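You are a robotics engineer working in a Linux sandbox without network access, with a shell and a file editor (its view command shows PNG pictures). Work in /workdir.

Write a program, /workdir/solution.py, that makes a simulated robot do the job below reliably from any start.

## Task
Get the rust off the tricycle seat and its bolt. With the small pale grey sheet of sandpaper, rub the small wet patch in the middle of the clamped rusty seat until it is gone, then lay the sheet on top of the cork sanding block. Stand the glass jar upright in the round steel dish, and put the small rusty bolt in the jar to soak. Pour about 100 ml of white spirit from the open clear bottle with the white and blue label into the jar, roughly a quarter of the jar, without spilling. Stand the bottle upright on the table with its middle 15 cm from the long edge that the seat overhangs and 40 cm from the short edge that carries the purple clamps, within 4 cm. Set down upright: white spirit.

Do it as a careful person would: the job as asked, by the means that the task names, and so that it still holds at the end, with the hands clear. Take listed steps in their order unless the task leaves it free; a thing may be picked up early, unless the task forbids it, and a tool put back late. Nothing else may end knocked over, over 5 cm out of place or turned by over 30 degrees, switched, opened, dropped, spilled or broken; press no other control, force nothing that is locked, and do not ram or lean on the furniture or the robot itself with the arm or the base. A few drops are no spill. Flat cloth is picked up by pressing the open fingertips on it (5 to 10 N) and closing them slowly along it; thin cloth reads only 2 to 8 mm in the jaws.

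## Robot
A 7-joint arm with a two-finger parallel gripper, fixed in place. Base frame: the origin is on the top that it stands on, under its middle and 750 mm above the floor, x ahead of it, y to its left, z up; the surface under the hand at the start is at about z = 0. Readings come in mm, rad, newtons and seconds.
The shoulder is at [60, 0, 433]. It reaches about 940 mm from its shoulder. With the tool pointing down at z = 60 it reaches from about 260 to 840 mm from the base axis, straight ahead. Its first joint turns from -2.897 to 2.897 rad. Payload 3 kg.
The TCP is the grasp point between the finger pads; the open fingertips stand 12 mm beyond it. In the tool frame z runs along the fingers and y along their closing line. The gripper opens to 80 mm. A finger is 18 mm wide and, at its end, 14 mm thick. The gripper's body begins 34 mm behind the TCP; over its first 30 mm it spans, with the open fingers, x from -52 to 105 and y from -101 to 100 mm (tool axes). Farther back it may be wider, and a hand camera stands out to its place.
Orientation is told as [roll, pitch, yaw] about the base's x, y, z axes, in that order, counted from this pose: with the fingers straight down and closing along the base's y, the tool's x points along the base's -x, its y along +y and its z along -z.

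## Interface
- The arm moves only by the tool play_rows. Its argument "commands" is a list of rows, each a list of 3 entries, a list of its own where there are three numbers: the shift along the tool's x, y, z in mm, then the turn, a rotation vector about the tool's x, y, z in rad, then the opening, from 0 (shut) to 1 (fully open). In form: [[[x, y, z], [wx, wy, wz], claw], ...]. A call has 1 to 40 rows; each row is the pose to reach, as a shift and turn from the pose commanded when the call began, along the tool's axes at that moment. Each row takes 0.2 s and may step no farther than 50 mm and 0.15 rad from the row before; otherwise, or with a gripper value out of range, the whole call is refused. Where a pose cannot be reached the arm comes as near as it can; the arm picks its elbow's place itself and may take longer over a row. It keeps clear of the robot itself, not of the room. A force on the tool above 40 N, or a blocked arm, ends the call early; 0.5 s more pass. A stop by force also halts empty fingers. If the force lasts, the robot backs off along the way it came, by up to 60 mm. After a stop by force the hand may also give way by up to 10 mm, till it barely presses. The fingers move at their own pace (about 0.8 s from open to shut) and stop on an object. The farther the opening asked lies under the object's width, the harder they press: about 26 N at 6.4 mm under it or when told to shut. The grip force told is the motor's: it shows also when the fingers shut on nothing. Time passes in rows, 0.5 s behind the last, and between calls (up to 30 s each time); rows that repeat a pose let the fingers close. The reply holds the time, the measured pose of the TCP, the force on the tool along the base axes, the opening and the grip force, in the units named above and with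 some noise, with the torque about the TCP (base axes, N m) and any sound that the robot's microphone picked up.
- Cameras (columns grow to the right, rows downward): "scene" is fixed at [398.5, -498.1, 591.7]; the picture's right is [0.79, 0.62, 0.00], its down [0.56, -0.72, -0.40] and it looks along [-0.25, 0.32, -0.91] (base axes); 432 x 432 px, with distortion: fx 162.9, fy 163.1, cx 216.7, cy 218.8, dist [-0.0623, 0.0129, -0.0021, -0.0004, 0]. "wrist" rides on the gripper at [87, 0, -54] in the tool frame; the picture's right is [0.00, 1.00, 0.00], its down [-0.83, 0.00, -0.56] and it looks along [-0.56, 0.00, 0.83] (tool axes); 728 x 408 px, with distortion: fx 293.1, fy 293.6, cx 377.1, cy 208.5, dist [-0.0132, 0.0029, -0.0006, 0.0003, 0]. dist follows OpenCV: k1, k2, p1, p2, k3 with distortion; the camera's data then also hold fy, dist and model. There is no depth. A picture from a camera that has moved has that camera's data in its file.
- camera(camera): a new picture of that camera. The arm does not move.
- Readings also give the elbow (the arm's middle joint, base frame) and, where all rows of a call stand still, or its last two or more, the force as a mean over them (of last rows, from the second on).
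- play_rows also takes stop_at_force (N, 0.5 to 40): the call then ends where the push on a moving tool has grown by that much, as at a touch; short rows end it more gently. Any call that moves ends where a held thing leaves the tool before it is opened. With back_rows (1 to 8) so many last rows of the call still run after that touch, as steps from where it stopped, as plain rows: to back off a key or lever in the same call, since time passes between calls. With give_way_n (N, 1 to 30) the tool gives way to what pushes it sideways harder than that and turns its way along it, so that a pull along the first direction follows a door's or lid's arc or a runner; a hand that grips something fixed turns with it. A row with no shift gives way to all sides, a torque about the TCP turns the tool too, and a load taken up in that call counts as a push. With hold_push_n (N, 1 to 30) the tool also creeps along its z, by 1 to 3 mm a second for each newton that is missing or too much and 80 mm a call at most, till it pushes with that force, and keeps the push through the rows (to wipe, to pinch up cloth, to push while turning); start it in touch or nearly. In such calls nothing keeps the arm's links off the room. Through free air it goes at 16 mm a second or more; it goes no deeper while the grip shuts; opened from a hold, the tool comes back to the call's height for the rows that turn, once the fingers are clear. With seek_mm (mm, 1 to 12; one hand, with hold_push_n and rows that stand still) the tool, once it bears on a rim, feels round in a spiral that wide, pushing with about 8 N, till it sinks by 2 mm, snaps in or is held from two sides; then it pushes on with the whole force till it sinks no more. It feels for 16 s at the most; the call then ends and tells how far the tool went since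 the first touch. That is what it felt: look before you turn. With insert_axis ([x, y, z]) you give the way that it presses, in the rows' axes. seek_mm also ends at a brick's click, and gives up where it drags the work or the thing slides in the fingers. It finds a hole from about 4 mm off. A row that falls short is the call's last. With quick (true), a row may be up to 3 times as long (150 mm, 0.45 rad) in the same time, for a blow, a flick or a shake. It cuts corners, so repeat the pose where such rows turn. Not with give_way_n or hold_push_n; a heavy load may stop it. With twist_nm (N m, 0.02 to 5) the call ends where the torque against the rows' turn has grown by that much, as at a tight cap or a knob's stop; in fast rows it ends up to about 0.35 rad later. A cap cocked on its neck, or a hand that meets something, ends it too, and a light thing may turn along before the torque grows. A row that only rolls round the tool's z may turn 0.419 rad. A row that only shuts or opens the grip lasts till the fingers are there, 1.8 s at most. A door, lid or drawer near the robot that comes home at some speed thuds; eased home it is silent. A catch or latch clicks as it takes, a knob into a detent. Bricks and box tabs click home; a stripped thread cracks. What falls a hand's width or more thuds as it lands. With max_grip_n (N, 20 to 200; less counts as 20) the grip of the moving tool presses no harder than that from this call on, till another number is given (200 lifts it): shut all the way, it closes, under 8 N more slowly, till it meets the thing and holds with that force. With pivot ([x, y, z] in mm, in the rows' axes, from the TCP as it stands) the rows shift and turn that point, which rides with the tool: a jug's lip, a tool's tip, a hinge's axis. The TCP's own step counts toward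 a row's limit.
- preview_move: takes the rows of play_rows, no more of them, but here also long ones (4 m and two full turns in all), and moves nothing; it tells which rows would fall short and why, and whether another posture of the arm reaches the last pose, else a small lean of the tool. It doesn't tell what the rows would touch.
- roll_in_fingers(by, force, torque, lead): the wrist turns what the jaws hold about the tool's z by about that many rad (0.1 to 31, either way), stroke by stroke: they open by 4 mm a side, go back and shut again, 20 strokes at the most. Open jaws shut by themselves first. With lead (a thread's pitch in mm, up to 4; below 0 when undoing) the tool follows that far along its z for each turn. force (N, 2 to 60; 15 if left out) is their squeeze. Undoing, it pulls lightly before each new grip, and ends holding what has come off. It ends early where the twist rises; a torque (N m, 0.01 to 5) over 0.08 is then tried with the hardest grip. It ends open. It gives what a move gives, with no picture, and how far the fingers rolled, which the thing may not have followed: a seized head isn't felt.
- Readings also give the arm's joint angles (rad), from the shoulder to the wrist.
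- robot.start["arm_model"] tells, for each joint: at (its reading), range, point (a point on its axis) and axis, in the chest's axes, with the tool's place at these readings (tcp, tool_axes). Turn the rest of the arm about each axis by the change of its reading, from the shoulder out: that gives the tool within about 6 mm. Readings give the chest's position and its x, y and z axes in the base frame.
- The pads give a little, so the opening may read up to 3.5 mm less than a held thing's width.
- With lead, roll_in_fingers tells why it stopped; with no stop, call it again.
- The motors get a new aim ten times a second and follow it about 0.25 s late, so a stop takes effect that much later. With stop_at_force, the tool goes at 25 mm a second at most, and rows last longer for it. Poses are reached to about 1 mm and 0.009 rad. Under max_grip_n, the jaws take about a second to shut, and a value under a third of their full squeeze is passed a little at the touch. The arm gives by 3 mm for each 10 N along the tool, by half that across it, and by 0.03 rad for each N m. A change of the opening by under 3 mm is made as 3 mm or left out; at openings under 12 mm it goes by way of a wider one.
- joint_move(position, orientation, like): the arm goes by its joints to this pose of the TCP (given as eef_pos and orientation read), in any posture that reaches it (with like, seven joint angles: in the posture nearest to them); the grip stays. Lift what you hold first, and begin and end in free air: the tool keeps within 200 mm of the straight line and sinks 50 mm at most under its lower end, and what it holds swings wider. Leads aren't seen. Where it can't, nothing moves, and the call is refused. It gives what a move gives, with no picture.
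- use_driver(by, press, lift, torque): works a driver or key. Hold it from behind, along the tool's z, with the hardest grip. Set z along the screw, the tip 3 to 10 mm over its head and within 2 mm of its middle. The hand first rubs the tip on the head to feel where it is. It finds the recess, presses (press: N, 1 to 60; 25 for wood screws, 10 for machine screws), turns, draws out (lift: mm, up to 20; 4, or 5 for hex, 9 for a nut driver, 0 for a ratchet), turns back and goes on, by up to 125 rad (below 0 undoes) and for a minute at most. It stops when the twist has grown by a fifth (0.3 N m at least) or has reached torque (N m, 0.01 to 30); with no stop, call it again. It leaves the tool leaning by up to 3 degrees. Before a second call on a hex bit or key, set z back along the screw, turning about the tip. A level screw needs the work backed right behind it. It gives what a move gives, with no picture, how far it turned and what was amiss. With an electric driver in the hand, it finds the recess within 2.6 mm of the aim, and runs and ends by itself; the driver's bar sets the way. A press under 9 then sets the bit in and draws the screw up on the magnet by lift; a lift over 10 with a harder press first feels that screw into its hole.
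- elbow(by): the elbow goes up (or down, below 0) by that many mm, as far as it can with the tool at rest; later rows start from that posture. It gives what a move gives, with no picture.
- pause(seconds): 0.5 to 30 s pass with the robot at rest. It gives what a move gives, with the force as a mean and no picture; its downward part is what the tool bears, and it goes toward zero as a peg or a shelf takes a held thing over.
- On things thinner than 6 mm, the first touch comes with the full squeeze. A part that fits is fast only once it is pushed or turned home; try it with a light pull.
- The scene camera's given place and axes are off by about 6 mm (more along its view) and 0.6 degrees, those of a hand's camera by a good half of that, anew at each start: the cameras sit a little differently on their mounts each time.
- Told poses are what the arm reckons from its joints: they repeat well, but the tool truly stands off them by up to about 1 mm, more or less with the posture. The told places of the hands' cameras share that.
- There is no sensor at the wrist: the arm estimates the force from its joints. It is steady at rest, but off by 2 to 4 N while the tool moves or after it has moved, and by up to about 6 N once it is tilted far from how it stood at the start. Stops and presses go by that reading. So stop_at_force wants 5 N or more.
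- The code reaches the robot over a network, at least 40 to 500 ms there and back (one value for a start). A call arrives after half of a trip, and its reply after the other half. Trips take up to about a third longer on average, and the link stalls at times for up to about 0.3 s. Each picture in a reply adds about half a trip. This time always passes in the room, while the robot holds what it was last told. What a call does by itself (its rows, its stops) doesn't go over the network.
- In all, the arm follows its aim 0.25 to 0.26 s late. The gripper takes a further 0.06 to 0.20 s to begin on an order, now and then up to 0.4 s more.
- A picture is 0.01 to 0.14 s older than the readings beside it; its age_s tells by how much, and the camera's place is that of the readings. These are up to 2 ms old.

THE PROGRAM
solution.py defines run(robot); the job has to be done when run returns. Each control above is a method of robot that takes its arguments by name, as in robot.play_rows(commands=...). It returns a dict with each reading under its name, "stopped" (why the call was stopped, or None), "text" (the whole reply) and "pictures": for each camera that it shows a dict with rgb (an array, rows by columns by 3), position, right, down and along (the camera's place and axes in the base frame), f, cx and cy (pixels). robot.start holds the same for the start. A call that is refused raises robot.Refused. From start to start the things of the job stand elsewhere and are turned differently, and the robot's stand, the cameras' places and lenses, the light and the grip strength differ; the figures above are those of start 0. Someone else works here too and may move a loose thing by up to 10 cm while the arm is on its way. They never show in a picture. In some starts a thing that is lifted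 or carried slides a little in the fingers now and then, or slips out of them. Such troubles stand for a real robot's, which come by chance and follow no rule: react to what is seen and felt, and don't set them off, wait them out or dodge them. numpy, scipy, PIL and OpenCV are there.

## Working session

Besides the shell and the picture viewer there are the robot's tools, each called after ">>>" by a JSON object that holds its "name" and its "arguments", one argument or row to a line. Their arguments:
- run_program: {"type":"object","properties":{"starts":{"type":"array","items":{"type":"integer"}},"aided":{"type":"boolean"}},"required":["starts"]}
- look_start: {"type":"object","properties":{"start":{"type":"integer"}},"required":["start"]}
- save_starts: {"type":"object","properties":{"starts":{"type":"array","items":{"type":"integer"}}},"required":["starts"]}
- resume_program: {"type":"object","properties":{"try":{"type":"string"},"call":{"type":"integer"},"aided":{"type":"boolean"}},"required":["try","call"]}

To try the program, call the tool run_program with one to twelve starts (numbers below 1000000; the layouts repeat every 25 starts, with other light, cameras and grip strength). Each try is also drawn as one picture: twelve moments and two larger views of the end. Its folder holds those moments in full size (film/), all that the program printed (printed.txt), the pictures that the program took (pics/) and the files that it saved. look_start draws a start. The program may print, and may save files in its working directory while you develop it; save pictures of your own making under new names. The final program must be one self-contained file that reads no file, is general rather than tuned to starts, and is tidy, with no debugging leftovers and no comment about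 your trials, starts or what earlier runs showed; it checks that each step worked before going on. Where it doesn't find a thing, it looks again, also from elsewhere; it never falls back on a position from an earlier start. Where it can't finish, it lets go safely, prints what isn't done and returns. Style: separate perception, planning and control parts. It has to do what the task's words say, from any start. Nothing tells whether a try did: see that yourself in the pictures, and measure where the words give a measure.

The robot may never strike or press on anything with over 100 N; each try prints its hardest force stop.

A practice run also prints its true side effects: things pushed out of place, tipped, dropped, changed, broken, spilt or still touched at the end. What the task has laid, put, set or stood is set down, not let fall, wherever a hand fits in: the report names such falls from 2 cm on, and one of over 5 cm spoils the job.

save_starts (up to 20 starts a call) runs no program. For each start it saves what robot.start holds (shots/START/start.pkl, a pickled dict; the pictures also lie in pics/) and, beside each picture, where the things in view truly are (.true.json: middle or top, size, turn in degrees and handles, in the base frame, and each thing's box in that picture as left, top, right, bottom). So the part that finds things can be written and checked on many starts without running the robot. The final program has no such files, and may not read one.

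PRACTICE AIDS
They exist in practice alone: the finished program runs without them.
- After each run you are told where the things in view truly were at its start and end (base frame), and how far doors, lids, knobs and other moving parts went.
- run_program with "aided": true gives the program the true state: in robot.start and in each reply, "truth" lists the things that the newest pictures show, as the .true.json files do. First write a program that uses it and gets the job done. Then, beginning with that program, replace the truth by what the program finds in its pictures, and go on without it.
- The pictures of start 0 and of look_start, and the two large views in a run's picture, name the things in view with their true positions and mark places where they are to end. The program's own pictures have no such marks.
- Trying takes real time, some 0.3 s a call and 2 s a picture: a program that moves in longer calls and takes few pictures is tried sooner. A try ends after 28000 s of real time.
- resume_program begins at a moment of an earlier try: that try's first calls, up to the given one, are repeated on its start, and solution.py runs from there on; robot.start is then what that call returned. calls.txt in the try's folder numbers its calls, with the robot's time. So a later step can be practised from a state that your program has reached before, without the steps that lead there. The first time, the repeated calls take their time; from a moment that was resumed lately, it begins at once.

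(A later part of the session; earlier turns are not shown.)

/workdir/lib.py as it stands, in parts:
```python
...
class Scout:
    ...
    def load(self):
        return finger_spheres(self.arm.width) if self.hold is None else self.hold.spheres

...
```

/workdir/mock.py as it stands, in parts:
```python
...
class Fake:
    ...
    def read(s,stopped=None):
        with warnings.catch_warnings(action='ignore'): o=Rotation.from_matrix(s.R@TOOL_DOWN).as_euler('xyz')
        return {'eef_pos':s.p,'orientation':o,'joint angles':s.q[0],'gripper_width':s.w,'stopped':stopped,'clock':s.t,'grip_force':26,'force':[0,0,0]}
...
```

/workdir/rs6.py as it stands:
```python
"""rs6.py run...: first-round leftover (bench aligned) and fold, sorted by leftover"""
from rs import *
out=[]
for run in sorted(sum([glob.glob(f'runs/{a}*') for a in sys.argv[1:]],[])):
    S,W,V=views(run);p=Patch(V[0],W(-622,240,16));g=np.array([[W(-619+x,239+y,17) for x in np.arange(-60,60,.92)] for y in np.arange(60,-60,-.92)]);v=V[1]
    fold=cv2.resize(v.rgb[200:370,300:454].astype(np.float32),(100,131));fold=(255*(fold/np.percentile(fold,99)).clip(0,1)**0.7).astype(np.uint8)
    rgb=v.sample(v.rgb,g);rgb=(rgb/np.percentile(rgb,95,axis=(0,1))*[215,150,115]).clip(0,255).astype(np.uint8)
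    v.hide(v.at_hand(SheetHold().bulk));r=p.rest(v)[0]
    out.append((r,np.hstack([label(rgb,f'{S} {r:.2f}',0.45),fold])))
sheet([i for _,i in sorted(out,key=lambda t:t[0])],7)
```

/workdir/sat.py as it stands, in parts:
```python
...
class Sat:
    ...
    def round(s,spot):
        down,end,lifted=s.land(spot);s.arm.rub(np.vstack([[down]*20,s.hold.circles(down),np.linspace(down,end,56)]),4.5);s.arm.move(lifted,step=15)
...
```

View /workdir/v/a.png

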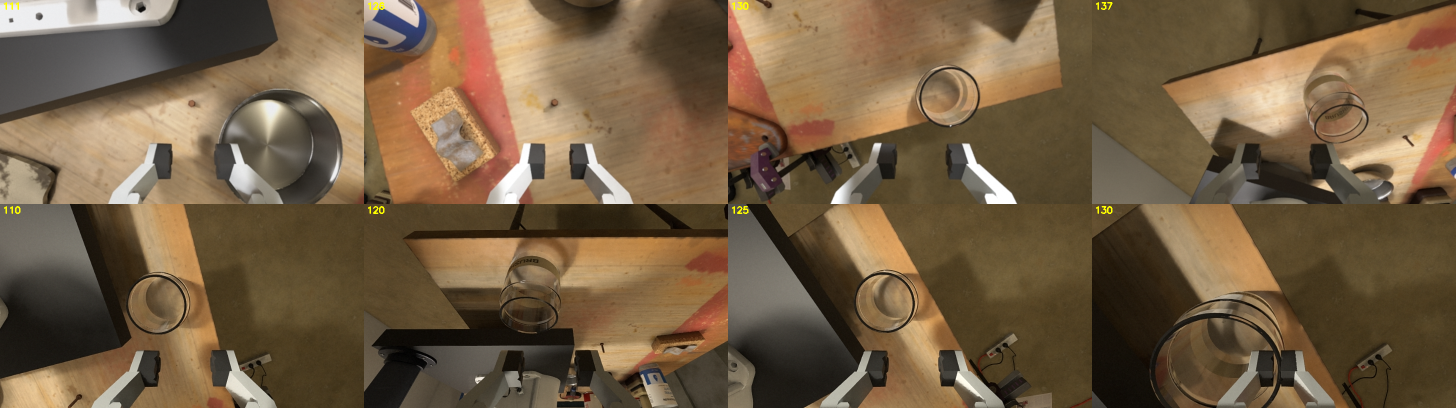

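```bash
cd /workdir && python - <<'E'
import json,numpy as np
def place(run,n,px,z=100):
    c=json.load(open(f'runs/{run}/pics/{n:03d}_wrist.json'))
    p=np.array(c['position']);d=np.array(c['along'])+np.array(c['right'])*(px[0]-c['cx'])/c['f']+np.array(c['down'])*(px[1]-c['cy'])/c['f']
    return (p+d*(z-p[2])/d[2]).round()
print('600 true start 332,158', place('094_start600',130,(440,192)), place('094_start600',137,(491,244)))
print('612 true start 107,275', place('094_start612',110,(316,196)), place('094_start612',120,(333,219)), place('094_start612',125,(317,193)))
E
sed -n 1,148p src/t_job.py
```

```text
600 true start 332,158 [327. 158. 100.] [361.  87. 100.]
612 true start 107,275 [102. 277. 100.] [ 80. 299. 100.] [ 76. 293. 100.]
class Pouring:
    """Tips the held bottle over the jar, and tells from the shore line in it how much has run out."""

    VOLUMES = np.arange(2.5, 700, 2.5)
    CLEAR_SHORE = 0.5

    def __init__(self, arm, scout):
        self.arm, self.scout = arm, scout
        self.full = self.left = self.lay_path = None
        self.tilt, self.head = 0.0, 3.0

    def tip(self, tilt, turn=0.06):
        waypoints, self.tilt = self.lay_path().between(self.tilt, tilt), tilt
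        self.arm.move(waypoints, step=15, turn=turn)

    def gauge(self, tilts, least, most):
        """The volume in the bottle and how clearly it shows; the tilts end before one at which it would run out."""
        hold, evidences = self.scout.hold, []
        volumes = self.VOLUMES[(self.VOLUMES >= least) & (self.VOLUMES <= most)]
        volume, clearness = 0.0, 0.0
        for tilt in tilts:
            if len(evidences) > 1 and clearness > self.CLEAR_SHORE and volume > Liquid(tilt).kept(1.0):
                break
            self.tip(tilt)
            self.arm.pause(1.0)
            view = self.scout.view()
            hold.refit(view)
            evidences.append(shore_evidence(view, hold.bottle, volumes))
            evidence = np.mean(evidences, 0)
            volume, clearness = volumes[evidence.argmax()], evidence.max()
        return volume, clearness

    def pour_once(self, wanted):
        """Lets most of what is too much in the bottle run out, and measures what is left."""
        aim = wanted + 0.12 * (self.left - wanted)
        tilt = min(tilt_keeping(aim, self.head), PourPath.TILTS[-1])
        self.tip(min(tilt_keeping(self.left, 2.0), tilt))
        self.tip(tilt, 0.002)
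        self.arm.pause(4.0)
        expected = min(Liquid(tilt).kept(self.head), self.left)
        tilts = tilt_keeping(expected, 0.0) - np.array([2, 6, 10]) * DEG
        volume, clearness = self.gauge(tilts, Liquid(tilt).kept(-2.0) - 10, self.left + 8)
        self.left = volume if clearness > 0.5 * self.CLEAR_SHORE else expected
        self.head = min(np.arange(0, 10, 0.25), key=lambda head: abs(Liquid(tilt).kept(head) - self.left))

    def run(self, lay_path):
        """The path is laid anew for each move, since the bottle may shift in the fingers."""
        self.lay_path, self.tilt = lay_path, 0.0
        try:
            if self.full is None:
                self.full = self.left = self.gauge(np.array([76, 82, 86, 88]) * DEG, 50, 450)[0]
            wanted = max(self.full - POUR_VOLUME, 0.0)
            for _ in range(6):
                if self.left < wanted + 6:
                    break
                self.pour_once(wanted)
        finally:
            self.tip(0.0)
        if abs(self.full - self.left - POUR_VOLUME) > 25:
            raise Trouble(f"about {self.full - self.left:.0f} ml have run out")


class Job:
    """The steps of the job. Each can be begun again from wherever trouble has left things."""

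    ATTEMPTS = 5
    DRY, THIN_REST = 0.05, 0.55

    def __init__(self, robot):
        self.troubles = (Trouble, robot.Refused)
        self.arm, self.scene = Arm(robot), Scene()
        self.scout = Scout(self.arm, Planner(Kinematics(robot.start)), self.scene)
        self.pouring = Pouring(self.arm, self.scout)
        self.patch, self.wet_share = None, 0.0
        self.pinch_depths = itertools.cycle((2.0, 2.7, 1.5))

    @property
    def steps(self):
        return [("finding the things on the bench", self.scout.survey),
                ("rubbing the wet patch off the seat", self.rub_patch),
                ("laying the sheet on the block", self.lay_sheet),
                ("standing the jar in the dish", self.stand_jar),
                ("putting the bolt in the jar", self.soak_bolt),
                ("pouring the white spirit into the jar", self.pour),
                ("standing the bottle at its place", self.stand_bottle)]

    def run(self):
        for number, (_, step) in enumerate(self.steps):
            if not self.attempt(self.clear_doubts, step):
                self.attempt(self.let_go)
                print("Not done:", "; ".join(words for words, _ in self.steps[number:]))
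                break
        else:
            print("All steps are carried out.")
        if self.wet_share > self.DRY:
            print(f"Left on the seat: wet spots that the soaked sheet does not take up, "
                  f"about {self.wet_share:.0%} of the patch's area.")

    def attempt(self, *steps):
        """Tries the steps till they work; after a second trouble, what is held is doubted and so taken anew."""
        for count in range(self.ATTEMPTS):
            try:
                for step in steps:
                    step()
                return True
            except self.troubles as trouble:
                print("Trouble:", trouble)
                if isinstance(trouble, Lost):
                    break
                self.recover(trouble)
                if count and self.scout.hold:
                    self.scene.unsure.add(self.scout.hold.NAME)
        return False

    def clear_doubts(self):
        """Looks for the things in doubt; what is held is set down first if it is one, or has to stay upright."""
        for name in [name for name in self.scene.things if name in self.scene.unsure]:
            if self.scout.hold and (self.scout.hold.UPRIGHT or self.scout.hold.NAME == name):
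                self.let_go()
            with suppress(Lost):
                self.scout.locate(name)

    def holds_still(self):
        hold = self.scout.hold
        return hold is not None and hold.WIDTHS[0] <= self.arm.width <= hold.WIDTHS[1]

    def check_grip(self):
        if not self.holds_still():
            raise Trouble(f"the {self.scout.hold.NAME} is not in the fingers")

    def recover(self, trouble):
        """Notes a dead end, or a lost thing as lying somewhere under the hand, and backs the hand off."""
        arm, hold, things = self.arm, self.scout.hold, self.scene.things
        try:
            if isinstance(trouble, FellShort):
                self.scout.planner.dead_ends.append(arm.joints)
            if isinstance(trouble, (FellShort, NoWay)):
                arm.raise_elbow()
            if hold is not None and not self.holds_still():
                self.scout.hold = None
                if hold.NAME == "bolt" and self.scene.jar_in_dish and apart(arm.place, things["jar"].place) < 28:
                    del things["bolt"]
                else:
                    self.scene.lose(hold.NAME, arm.place)
                    arm.grip(hold.OPENING)
            if self.scout.hold is None and arm.place[2] < 250:
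                arm.follow(shifted(arm.pose, -60 * arm.axes[:, 2]), step=15)
            arm.follow(raised(arm.pose, np.clip(300 - arm.place[2], 0, 50)), step=15)
```

```bash
cd /workdir && python - <<'E'
import ast,re,collections
src=open('solution.py').read()
tree=ast.parse(src)
words=collections.Counter(re.findall(r'[A-Za-z_]\w*',src))
names=[]
for n in ast.walk(tree):
    if isinstance(n,(ast.FunctionDef,ast.ClassDef)): names.append(n.name)
    if isinstance(n,(ast.Import,ast.ImportFrom)): names+= [a.asname or a.name for a in n.names]
for n in tree.body:
    if isinstance(n,ast.Assign):
        for t in n.targets:
            names+=[m.id for m in ast.walk(t) if isinstance(m,ast.Name)]
print('unused:',[n for n in names if words[n]<2])
print('longest line',max(map(len,src.splitlines())))
E
grep -n -i "trial\|earlier run\|start [0-9]\|layout\|todo\|debug\|imwrite\|pickle\|np.save\|np.load" solution.py | head; echo ---; grep -n "print(" solution.py; echo ---; grep -n "^#" solution.py; sed -n 1,6p solution.py; tail -8 solution.py
```

```text
unused: []
longest line 120
---
2155:                print("Not done:", "; ".join(words for words, _ in self.steps[number:]))
2158:            print("All steps are carried out.")
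2160:            print(f"Left on the seat: wet spots that the soaked sheet does not take up, "
2171:                print("Trouble:", trouble)
2214:            print("Trouble in backing off:", trouble)
---
100:# ----------------------------------------------------------------------------------------------------------------------
101:# The job and the sizes of its things
102:# ----------------------------------------------------------------------------------------------------------------------
154:# ----------------------------------------------------------------------------------------------------------------------
155:# Perception
156:# ----------------------------------------------------------------------------------------------------------------------
1053:# ----------------------------------------------------------------------------------------------------------------------
1054:# Planning
1055:# ----------------------------------------------------------------------------------------------------------------------
1776:# ----------------------------------------------------------------------------------------------------------------------
1777:# Control
1778:# ----------------------------------------------------------------------------------------------------------------------
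"""Rubs the wet patch off the tricycle seat and puts its bolt to soak in white spirit.

Perception makes out the bench and its things from pictures of the wrist camera, planning chooses holds, routes and
postures, and control drives the arm through the steps of the job and checks each of them.
Lengths are in mm, angles in rad, forces in N and volumes in ml; places are in the robot's base frame.
"""
        hold = self.pick(BottleHold.all(), self.bottle_stages)
        self.set_down(self.scout.go([self.bottle_stages(hold)])[1])
        if apart(self.scout.see("bottle").place, self.scene.bottle_goal) > GOAL_TOLERANCE:
            raise Trouble("the bottle does not stand at its place")


def run(robot):
    Job(robot).run()
```

>>> {"name": "run_program", "arguments": {
  "starts": [603,605,606,611,614]
}}

```text
start 603: the program ran to its end; ended at 619 s after 201 calls; force stops 0; side effects: none; picture: runs/095_start603/film.png
truly, at the start (base frame, mm): sandpaper middle [290.0, 248.0, 1.0], its own corners [[244.0, 254.0, 0.0], [315.0, 209.0, 0.0], [336.0, 241.0, 0.0], [264.0, 286.0, 0.0]], 100% lying open; sanding block middle [429.0, 401.0, 15.0], turned -45.0 degrees; glass jar middle [81.0, 308.0, 50.0], turned -64.0 degrees; steel parts dish middle [275.0, -22.0, 21.0], turned -160.0 degrees; rusty bolt middle [277.0, 207.0, 15.0], turned -156.0 degrees; white spirit bottle middle [542.0, 259.0, 122.0], turned 12.0 degrees; work table top [601.0, -63.0, 0.0], turned -45.0 degrees; side bar clamp middle [157.0, 503.0, -112.0], turned -32.0 degrees; tricycle seat middle [314.0, 526.0, 8.0], turned -45.0 degrees; side clamp release lever middle [124.0, 524.0, -40.0], turned to -0.0 degrees (shut 0.0, open 12.0)
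truly, at the end (base frame, mm): sandpaper middle [441.0, 392.0, 35.0], its own corners [[479.0, 383.0, 32.0], [431.0, 429.0, 30.0], [403.0, 403.0, 31.0], [452.0, 356.0, 30.0]], 95% lying open; sanding block middle [430.0, 400.0, 15.0], turned -45.0 degrees; glass jar middle [293.0, -18.0, 64.0], turned -114.0 degrees; steel parts dish middle [275.0, -22.0, 21.0], turned -160.0 degrees; white spirit bottle middle [457.0, 254.0, 122.0], turned -17.0 degrees; work table top [601.0, -63.0, 0.0], turned -45.0 degrees; lamp head middle [641.0, 88.0, 218.0], turned to 0.0 degrees (shut -30.0, open 30.0); lamp button middle [629.0, 101.0, 145.0], slid to -0.0 (shut 0.0, open 4.0); work lamp middle [646.0, 83.0, 142.0], turned 133.0 degrees; tricycle seat middle [314.0, 526.0, 8.0], turned -45.0 degrees; cordless drill gear slider middle [522.0, -55.0, 238.0], slid to 0.0 (shut 0.0, open 14.0); cordless drill reversing slider middle [518.0, -46.0, 158.0], slid to 0.0 (shut 0.0, open 6.0); cordless drill middle [529.0, -62.0, 146.0], turned -45.0 degrees; battery pack middle [646.0, 83.0, 28.0], turned 133.0 degrees; grey primer can cap middle [773.0, 59.0, 186.0], turned -35.0 degrees; side bar clamp middle [157.0, 503.0, -112.0], turned -32.0 degrees
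truly, parts that move: side clamp release lever turns from 0 (shut) to 12 (open) degrees: -0 at the start, -0 to -0 on the way, -0 at the end; cordless drill gear slider slides from 0 (shut) to 14 (open) mm: 0 at the start, 0 to 0 on the way, 0 at the end; lamp head turns from -30 (shut) to 30 (open) degrees: 0 at the start, 0 to 0 on the way, 0 at the end; lamp button slides from 0 (shut) to 4 (open) mm: -0 at the start, -0 to -0 on the way, -0 at the end; cordless drill wire brush turns from 0 (shut) to 360 (open) degrees: 0 at the start, 0 to 0 on the way, 0 at the end; corner clamp release lever turns from 0 (shut) to 12 (open) degrees: -0 at the start, -0 to -0 on the way, -0 at the end; side clamp jaw slides from 0 (shut) to 195 (open) mm: 45.6 at the start, 45.6 to 45.6 on the way, 45.6 at the end; corner clamp jaw slides from 0 (shut) to 195 (open) mm: 45.6 at the start, 45.6 to 45.6 on the way, 45.6 at the end
All steps are carried out.
Left on the seat: wet spots that the soaked sheet does not take up, about 40% of the patch's area.

start 605: the program ran to its end; ended at 513 s after 190 calls; force stops 0; side effects: none; picture: runs/095_start605/film.png
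truly, at the start (base frame, mm): sandpaper middle [389.0, -148.0, 1.0], its own corners [[395.0, -103.0, 0.0], [351.0, -174.0, 0.0], [383.0, -194.0, 0.0], [427.0, -123.0, 0.0]], 100% lying open; sanding block middle [486.0, -213.0, 15.0], turned 119.0 degrees; glass jar middle [512.0, 16.0, 50.0], turned 83.0 degrees; steel parts dish middle [182.0, -170.0, 21.0], turned 55.0 degrees; white spirit bottle middle [386.0, -315.0, 122.0], turned 126.0 degrees
truly, at the end (base frame, mm): sandpaper middle [484.0, -210.0, 34.0], its own corners [[459.0, -175.0, 35.0], [473.0, -251.0, 35.0], [511.0, -244.0, 34.0], [496.0, -170.0, 35.0]], 100% lying open; sanding block middle [486.0, -211.0, 15.0], turned 119.0 degrees; glass jar middle [193.0, -185.0, 64.0], turned 86.0 degrees; steel parts dish middle [182.0, -170.0, 21.0], turned 55.0 degrees; white spirit bottle middle [389.0, -320.0, 122.0], turned 63.0 degrees; work table top [78.0, -460.0, 0.0], turned -135.0 degrees; lamp head middle [229.0, -500.0, 218.0], turned to 0.0 degrees (shut -30.0, open 30.0); lamp button middle [242.0, -487.0, 145.0], slid to -0.0 (shut 0.0, open 4.0); work lamp middle [224.0, -504.0, 142.0], turned 43.0 degrees; tricycle seat middle [668.0, -173.0, 8.0], turned -135.0 degrees; cordless drill gear slider middle [86.0, -380.0, 238.0], slid to 0.0 (shut 0.0, open 14.0); cordless drill reversing slider middle [95.0, -376.0, 158.0], slid to 0.0 (shut 0.0, open 6.0); cordless drill middle [80.0, -387.0, 146.0], turned -135.0 degrees; battery pack middle [224.0, -504.0, 28.0], turned 43.0 degrees; grey primer can cap middle [200.0, -631.0, 186.0], turned -125.0 degrees
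truly, parts that move: lamp head turns from -30 (shut) to 30 (open) degrees: 0 at the start, 0 to 0 on the way, 0 at the end; cordless drill gear slider slides from 0 (shut) to 14 (open) mm: 0 at the start, 0 to 0 on the way, 0 at the end; lamp button slides from 0 (shut) to 4 (open) mm: -0 at the start, -0 to -0 on the way, -0 at the end; side clamp release lever turns from 0 (shut) to 12 (open) degrees: -0 at the start, -0 to -0 on the way, -0 at the end; corner clamp release lever turns from 0 (shut) to 12 (open) degrees: -0 at the start, -0 to -0 on the way, -0 at the end; side clamp jaw slides from 0 (shut) to 195 (open) mm: 45.6 at the start, 45.6 to 45.6 on the way, 45.6 at the end; corner clamp jaw slides from 0 (shut) to 195 (open) mm: 45.6 at the start, 45.6 to 45.6 on the way, 45.6 at the end; side clamp trigger turns from 0 (shut) to 17 (open) degrees: -0 at the start, -0 to -0 on the way, -0 at the end
All steps are carried out.
Left on the seat: wet spots that the soaked sheet does not take up, about 44% of the patch's area.

start 606: the program ran to its end; ended at 616 s after 198 calls; force stops 0; side effects: none; picture: runs/095_start606/film.png
truly, at the start (base frame, mm): sandpaper middle [361.0, 177.0, 1.0], its own corners [[315.0, 183.0, 0.0], [386.0, 139.0, 0.0], [406.0, 171.0, 0.0], [335.0, 215.0, 0.0]], 100% lying open; sanding block middle [495.0, 314.0, 15.0], turned -16.0 degrees; glass jar middle [214.0, 295.0, 50.0], turned 172.0 degrees; steel parts dish middle [336.0, -22.0, 21.0], turned -43.0 degrees; rusty bolt middle [293.0, 173.0, 15.0], turned 149.0 degrees; white spirit bottle middle [583.0, 135.0, 122.0], turned -27.0 degrees; work table top [672.0, -134.0, 0.0], turned -45.0 degrees; tricycle seat middle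 [385.0, 455.0, 8.0], turned -45.0 degrees; side bar clamp middle [228.0, 433.0, -112.0], turned -32.0 degrees; side clamp release lever middle [194.0, 453.0, -40.0], turned to -0.0 degrees (shut 0.0, open 12.0); corner bar clamp middle [339.0, 552.0, -112.0], turned -43.0 degrees
truly, at the end (base frame, mm): sanding block middle [493.0, 315.0, 15.0], turned -16.0 degrees; glass jar middle [338.0, -19.0, 64.0], turned 156.0 degrees; steel parts dish middle [336.0, -22.0, 21.0], turned -43.0 degrees; white spirit bottle middle [533.0, 180.0, 122.0], turned -87.0 degrees; work table top [672.0, -134.0, 0.0], turned -45.0 degrees; lamp head middle [712.0, 17.0, 218.0], turned to 0.0 degrees (shut -30.0, open 30.0); lamp button middle [700.0, 30.0, 145.0], slid to -0.0 (shut 0.0, open 4.0); work lamp middle [716.0, 12.0, 142.0], turned 133.0 degrees; tricycle seat middle [385.0, 455.0, 8.0], turned -45.0 degrees; cordless drill gear slider middle [593.0, -126.0, 238.0], slid to 0.0 (shut 0.0, open 14.0); cordless drill reversing slider middle [588.0, -117.0, 158.0], slid to 0.0 (shut 0.0, open 6.0); battery pack middle [716.0, 12.0, 28.0], turned 133.0 degrees; cordless drill middle [599.0, -132.0, 146.0], turned -45.0 degrees; grey primer can cap middle [844.0, -12.0, 186.0], turned -35.0 degrees
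truly, parts that move: side clamp release lever turns from 0 (shut) to 12 (open) degrees: -0 at the start, -0 to -0 on the way, -0 at the end; cordless drill gear slider slides from 0 (shut) to 14 (open) mm: 0 at the start, 0 to 0 on the way, 0 at the end; lamp head turns from -30 (shut) to 30 (open) degrees: 0 at the start, 0 to 0 on the way, 0 at the end; lamp button slides from 0 (shut) to 4 (open) mm: -0 at the start, -0 to -0 on the way, -0 at the end; cordless drill wire brush turns from 0 (shut) to 360 (open) degrees: 0 at the start, 0 to 0 on the way, 0 at the end; corner clamp release lever turns from 0 (shut) to 12 (open) degrees: -0 at the start, -0 to -0 on the way, -0 at the end; side clamp jaw slides from 0 (shut) to 195 (open) mm: 45.6 at the start, 45.6 to 45.6 on the way, 45.6 at the end; corner clamp jaw slides from 0 (shut) to 195 (open) mm: 45.6 at the start, 45.6 to 45.6 on the way, 45.6 at the end
All steps are carried out.
Left on the seat: wet spots that the soaked sheet does not take up, about 42% of the patch's area.

start 611: the program ran to its end; ended at 535 s after 189 calls; force stops 0; side effects: none; picture: runs/095_start611/film.png
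truly, at the start (base frame, mm): sandpaper middle [424.0, -113.0, 1.0], its own corners [[430.0, -67.0, 0.0], [386.0, -139.0, 0.0], [418.0, -159.0, 0.0], [463.0, -87.0, 0.0]], 100% lying open; sanding block middle [546.0, -245.0, 15.0], turned 41.0 degrees; glass jar middle [418.0, 38.0, 50.0], turned -127.0 degrees; steel parts dish middle [231.0, -98.0, 21.0], turned -49.0 degrees; rusty bolt middle [332.0, -172.0, 15.0], turned -67.0 degrees; white spirit bottle middle [393.0, -414.0, 122.0], turned -136.0 degrees; work table top [113.0, -424.0, 0.0], turned -135.0 degrees; cordless drill gear slider middle [122.0, -345.0, 238.0], slid to 0.0 (shut 0.0, open 14.0); lamp head middle [264.0, -464.0, 218.0], turned to 0.0 degrees (shut -30.0, open 30.0); lamp button middle [278.0, -452.0, 145.0], slid to -0.0 (shut 0.0, open 4.0); cordless drill middle [115.0, -352.0, 146.0], turned -135.0 degrees; work lamp middle [260.0, -469.0, 142.0], turned 43.0 degrees; battery pack middle [134.0, -332.0, 28.0], turned -135.0 degrees; battery pack middle [260.0, -469.0, 28.0], turned 43.0 degrees; grey primer can cap middle [236.0, -596.0, 186.0], turned -125.0 degrees; cordless drill wire brush middle [12.0, -454.0, 202.0], turned to 0.0 degrees (shut 0.0, open 360.0)
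truly, at the end (base frame, mm): sandpaper middle [545.0, -250.0, 34.0], its own corners [[562.0, -211.0, 33.0], [503.0, -261.0, 34.0], [528.0, -290.0, 34.0], [587.0, -239.0, 34.0]], 98% lying open; sanding block middle [546.0, -244.0, 15.0], turned 41.0 degrees; glass jar middle [231.0, -97.0, 64.0], turned -146.0 degrees; steel parts dish middle [231.0, -98.0, 21.0], turned -49.0 degrees; white spirit bottle middle [429.0, -281.0, 122.0], turned 164.0 degrees; work table top [113.0, -424.0, 0.0], turned -135.0 degrees; lamp head middle [264.0, -464.0, 218.0], turned to 0.0 degrees (shut -30.0, open 30.0); lamp button middle [278.0, -452.0, 145.0], slid to -0.0 (shut 0.0, open 4.0); work lamp middle [260.0, -469.0, 142.0], turned 43.0 degrees; tricycle seat middle [703.0, -137.0, 8.0], turned -135.0 degrees; cordless drill gear slider middle [122.0, -345.0, 238.0], slid to 0.0 (shut 0.0, open 14.0); cordless drill reversing slider middle [130.0, -341.0, 158.0], slid to 0.0 (shut 0.0, open 6.0); cordless drill middle [115.0, -352.0, 146.0], turned -135.0 degrees; battery pack middle [260.0, -469.0, 28.0], turned 43.0 degrees; grey primer can cap middle [236.0, -596.0, 186.0], turned -125.0 degrees
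truly, parts that move: cordless drill gear slider slides from 0 (shut) to 14 (open) mm: 0 at the start, 0 to 0 on the way, 0 at the end; lamp head turns from -30 (shut) to 30 (open) degrees: 0 at the start, 0 to 0 on the way, 0 at the end; lamp button slides from 0 (shut) to 4 (open) mm: -0 at the start, -0 to -0 on the way, -0 at the end; cordless drill wire brush turns from 0 (shut) to 360 (open) degrees: 0 at the start, 0 to 0 on the way, 0 at the end; cordless drill reversing slider slides from 0 (shut) to 6 (open) mm: 0 at the start, 0 to 0 on the way, 0 at the end; side clamp release lever turns from 0 (shut) to 12 (open) degrees: -0 at the start, -0 to -0 on the way, -0 at the end; corner clamp release lever turns from 0 (shut) to 12 (open) degrees: -0 at the start, -0 to -0 on the way, -0 at the end; side clamp jaw slides from 0 (shut) to 195 (open) mm: 45.6 at the start, 45.6 to 45.6 on the way, 45.6 at the end
All steps are carried out.
Left on the seat: wet spots that the soaked sheet does not take up, about 42% of the patch's area.

start 614: the program ran to its end; ended at 544 s after 179 calls; force stops 0; side effects: none; picture: runs/095_start614/film.png
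truly, at the start (base frame, mm): sandpaper middle [389.0, -148.0, 1.0], its own corners [[395.0, -103.0, 0.0], [351.0, -174.0, 0.0], [383.0, -194.0, 0.0], [427.0, -123.0, 0.0]], 100% lying open; sanding block middle [541.0, -295.0, 15.0], turned 130.0 degrees; glass jar middle [281.0, 180.0, 50.0], turned 5.0 degrees; steel parts dish middle [165.0, -169.0, 21.0], turned -144.0 degrees; rusty bolt middle [351.0, -110.0, 15.0], turned -145.0 degrees; white spirit bottle middle [339.0, -313.0, 122.0], turned 126.0 degrees; work table top [78.0, -460.0, 0.0], turned -135.0 degrees; side bar clamp middle [645.0, -15.0, -112.0], turned -122.0 degrees
truly, at the end (base frame, mm): sandpaper middle [531.0, -292.0, 35.0], its own corners [[493.0, -278.0, 41.0], [539.0, -331.0, 30.0], [569.0, -309.0, 30.0], [522.0, -253.0, 41.0]], 99% lying open; sanding block middle [540.0, -294.0, 15.0], turned 130.0 degrees; glass jar middle [172.0, -186.0, 64.0], turned -67.0 degrees; steel parts dish middle [165.0, -169.0, 21.0], turned -144.0 degrees; white spirit bottle middle [393.0, -319.0, 122.0], turned 95.0 degrees; work table top [78.0, -460.0, 0.0], turned -135.0 degrees; lamp head middle [229.0, -500.0, 218.0], turned to 0.0 degrees (shut -30.0, open 30.0); lamp button middle [242.0, -487.0, 145.0], slid to -0.0 (shut 0.0, open 4.0); work lamp middle [224.0, -504.0, 142.0], turned 43.0 degrees; tricycle seat middle [667.0, -173.0, 8.0], turned -135.0 degrees; cordless drill gear slider middle [86.0, -380.0, 238.0], slid to 0.0 (shut 0.0, open 14.0); cordless drill reversing slider middle [95.0, -376.0, 158.0], slid to 0.0 (shut 0.0, open 6.0); cordless drill middle [80.0, -387.0, 146.0], turned -135.0 degrees; battery pack middle [224.0, -504.0, 28.0], turned 43.0 degrees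; grey primer can cap middle [200.0, -631.0, 186.0], turned -125.0 degrees
truly, parts that move: lamp head turns from -30 (shut) to 30 (open) degrees: 0 at the start, 0 to 0 on the way, 0 at the end; cordless drill gear slider slides from 0 (shut) to 14 (open) mm: 0 at the start, 0 to 0 on the way, 0 at the end; lamp button slides from 0 (shut) to 4 (open) mm: -0 at the start, -0 to -0 on the way, -0 at the end; side clamp release lever turns from 0 (shut) to 12 (open) degrees: -0 at the start, -0 to -0 on the way, -0 at the end; side clamp jaw slides from 0 (shut) to 195 (open) mm: 45.6 at the start, 45.6 to 45.6 on the way, 45.6 at the end; corner clamp release lever turns from 0 (shut) to 12 (open) degrees: -0 at the start, -0 to -0 on the way, -0 at the end; corner clamp jaw slides from 0 (shut) to 195 (open) mm: 45.6 at the start, 45.6 to 45.6 on the way, 45.6 at the end; side clamp trigger turns from 0 (shut) to 17 (open) degrees: -0 at the start, -0 to -0 on the way, -0 at the end
All steps are carried out.
Left on the seat: wet spots that the soaked sheet does not take up, about 32% of the patch's area.
```

```bash
cd /workdir && export OMP_NUM_THREADS=1 OPENBLAS_NUM_THREADS=1; python ver.py 095 && cp v/a.png v/ver095.png && python rs6.py 095 && cp v/a.png v/rs095.png; sed -n '/def rub_patch/,/def lay_sheet/p' src/t_job.py; grep -n "def rub" -A32 src/r_arm.py src/q_routes.py | head -90
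```

```text
603 goal [460. 248.] 137.5(0.8) -> 37.5(0.8) poured 100.0 rounds 3
605 goal [ 389. -318.] 142.5(1.4) -> 37.5(1.2) poured 105.0 rounds 3
606 goal [531. 177.] 140.0(1.1) -> 37.5(1.1) poured 102.5 rounds 3
611 goal [ 424. -283.] 142.5(1.4) -> 47.5(1.3) poured 95.0 rounds 2
614 goal [ 389. -318.] 140.0(1.3) -> 45.0(1.1) poured 95.0 rounds 2
    def rub_patch(self):
        """The sheet soaks, goes round and is drawn off slowly; once it is full, more rubbing would only smear."""
        arm = self.arm
        self.patch = self.patch or self.find_patch()
        hold, spot, before = self.take_sheet(), self.patch.place, np.inf
        for _ in range(3):
            _, (_, down, _, end, lifted) = self.scout.go([[hold.wipe(spot, self.scout.obstacles("seat"))]])
            arm.move(raised(down, 25), step=20)
            arm.touch(down, 8)
            arm.rub(np.vstack([[down] * 20, hold.circles(down), np.linspace(down, end, 56)]), 4.5)
            arm.move(lifted, step=15)
            self.check_grip()
            self.wet_share, spot = self.patch.rest(self.inspect_seat(self.patch.place))
            if self.wet_share < self.THIN_REST or self.wet_share > before - 0.1:
                break
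            before = self.wet_share

    def lay_sheet(self):
src/r_arm.py:134:    def rub(self, poses, force):
src/r_arm.py-135-        """Follows level poses at the height where the push holds the tool."""
src/r_arm.py-136-        for part in np.array_split(poses, (len(poses) + 39) // 40):
src/r_arm.py-137-            self.press(raised(part, self.place[2] - part[0, 2]), force)
src/r_arm.py-138-
src/r_arm.py-139-    def grip(self, opening):
src/r_arm.py-140-        self.rows(self.pose, opening)
src/r_arm.py-141-
src/r_arm.py-142-    def shut(self, squeeze):
src/r_arm.py-143-        """Shuts the fingers in one stroke, which gives their full squeeze, up to a limit."""
src/r_arm.py-144-        for _ in range(2):
src/r_arm.py-145-            self.rows([self.pose] * 2, 0.0, max_grip_n=squeeze)
src/r_arm.py-146-            if self.reading["grip_force"] > self.FIRM_GRIP:
src/r_arm.py-147-                return
src/r_arm.py-148-            self.grip(min(self.width + 10, FULL_OPENING))
src/r_arm.py-149-        raise Trouble("the fingers do not squeeze")
src/r_arm.py-150-
src/r_arm.py-151-    def raise_elbow(self):
src/r_arm.py-152-        self.reading = self.robot.elbow(by=120.0)
src/r_arm.py-153-
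src/r_arm.py-154-    def pause(self, seconds):
src/r_arm.py-155-        self.reading = self.robot.pause(seconds=seconds)
src/r_arm.py-156-
src/r_arm.py-157-    def picture(self):
src/r_arm.py-158-        return self.robot.camera(camera="wrist")["pictures"]["wrist"]
```

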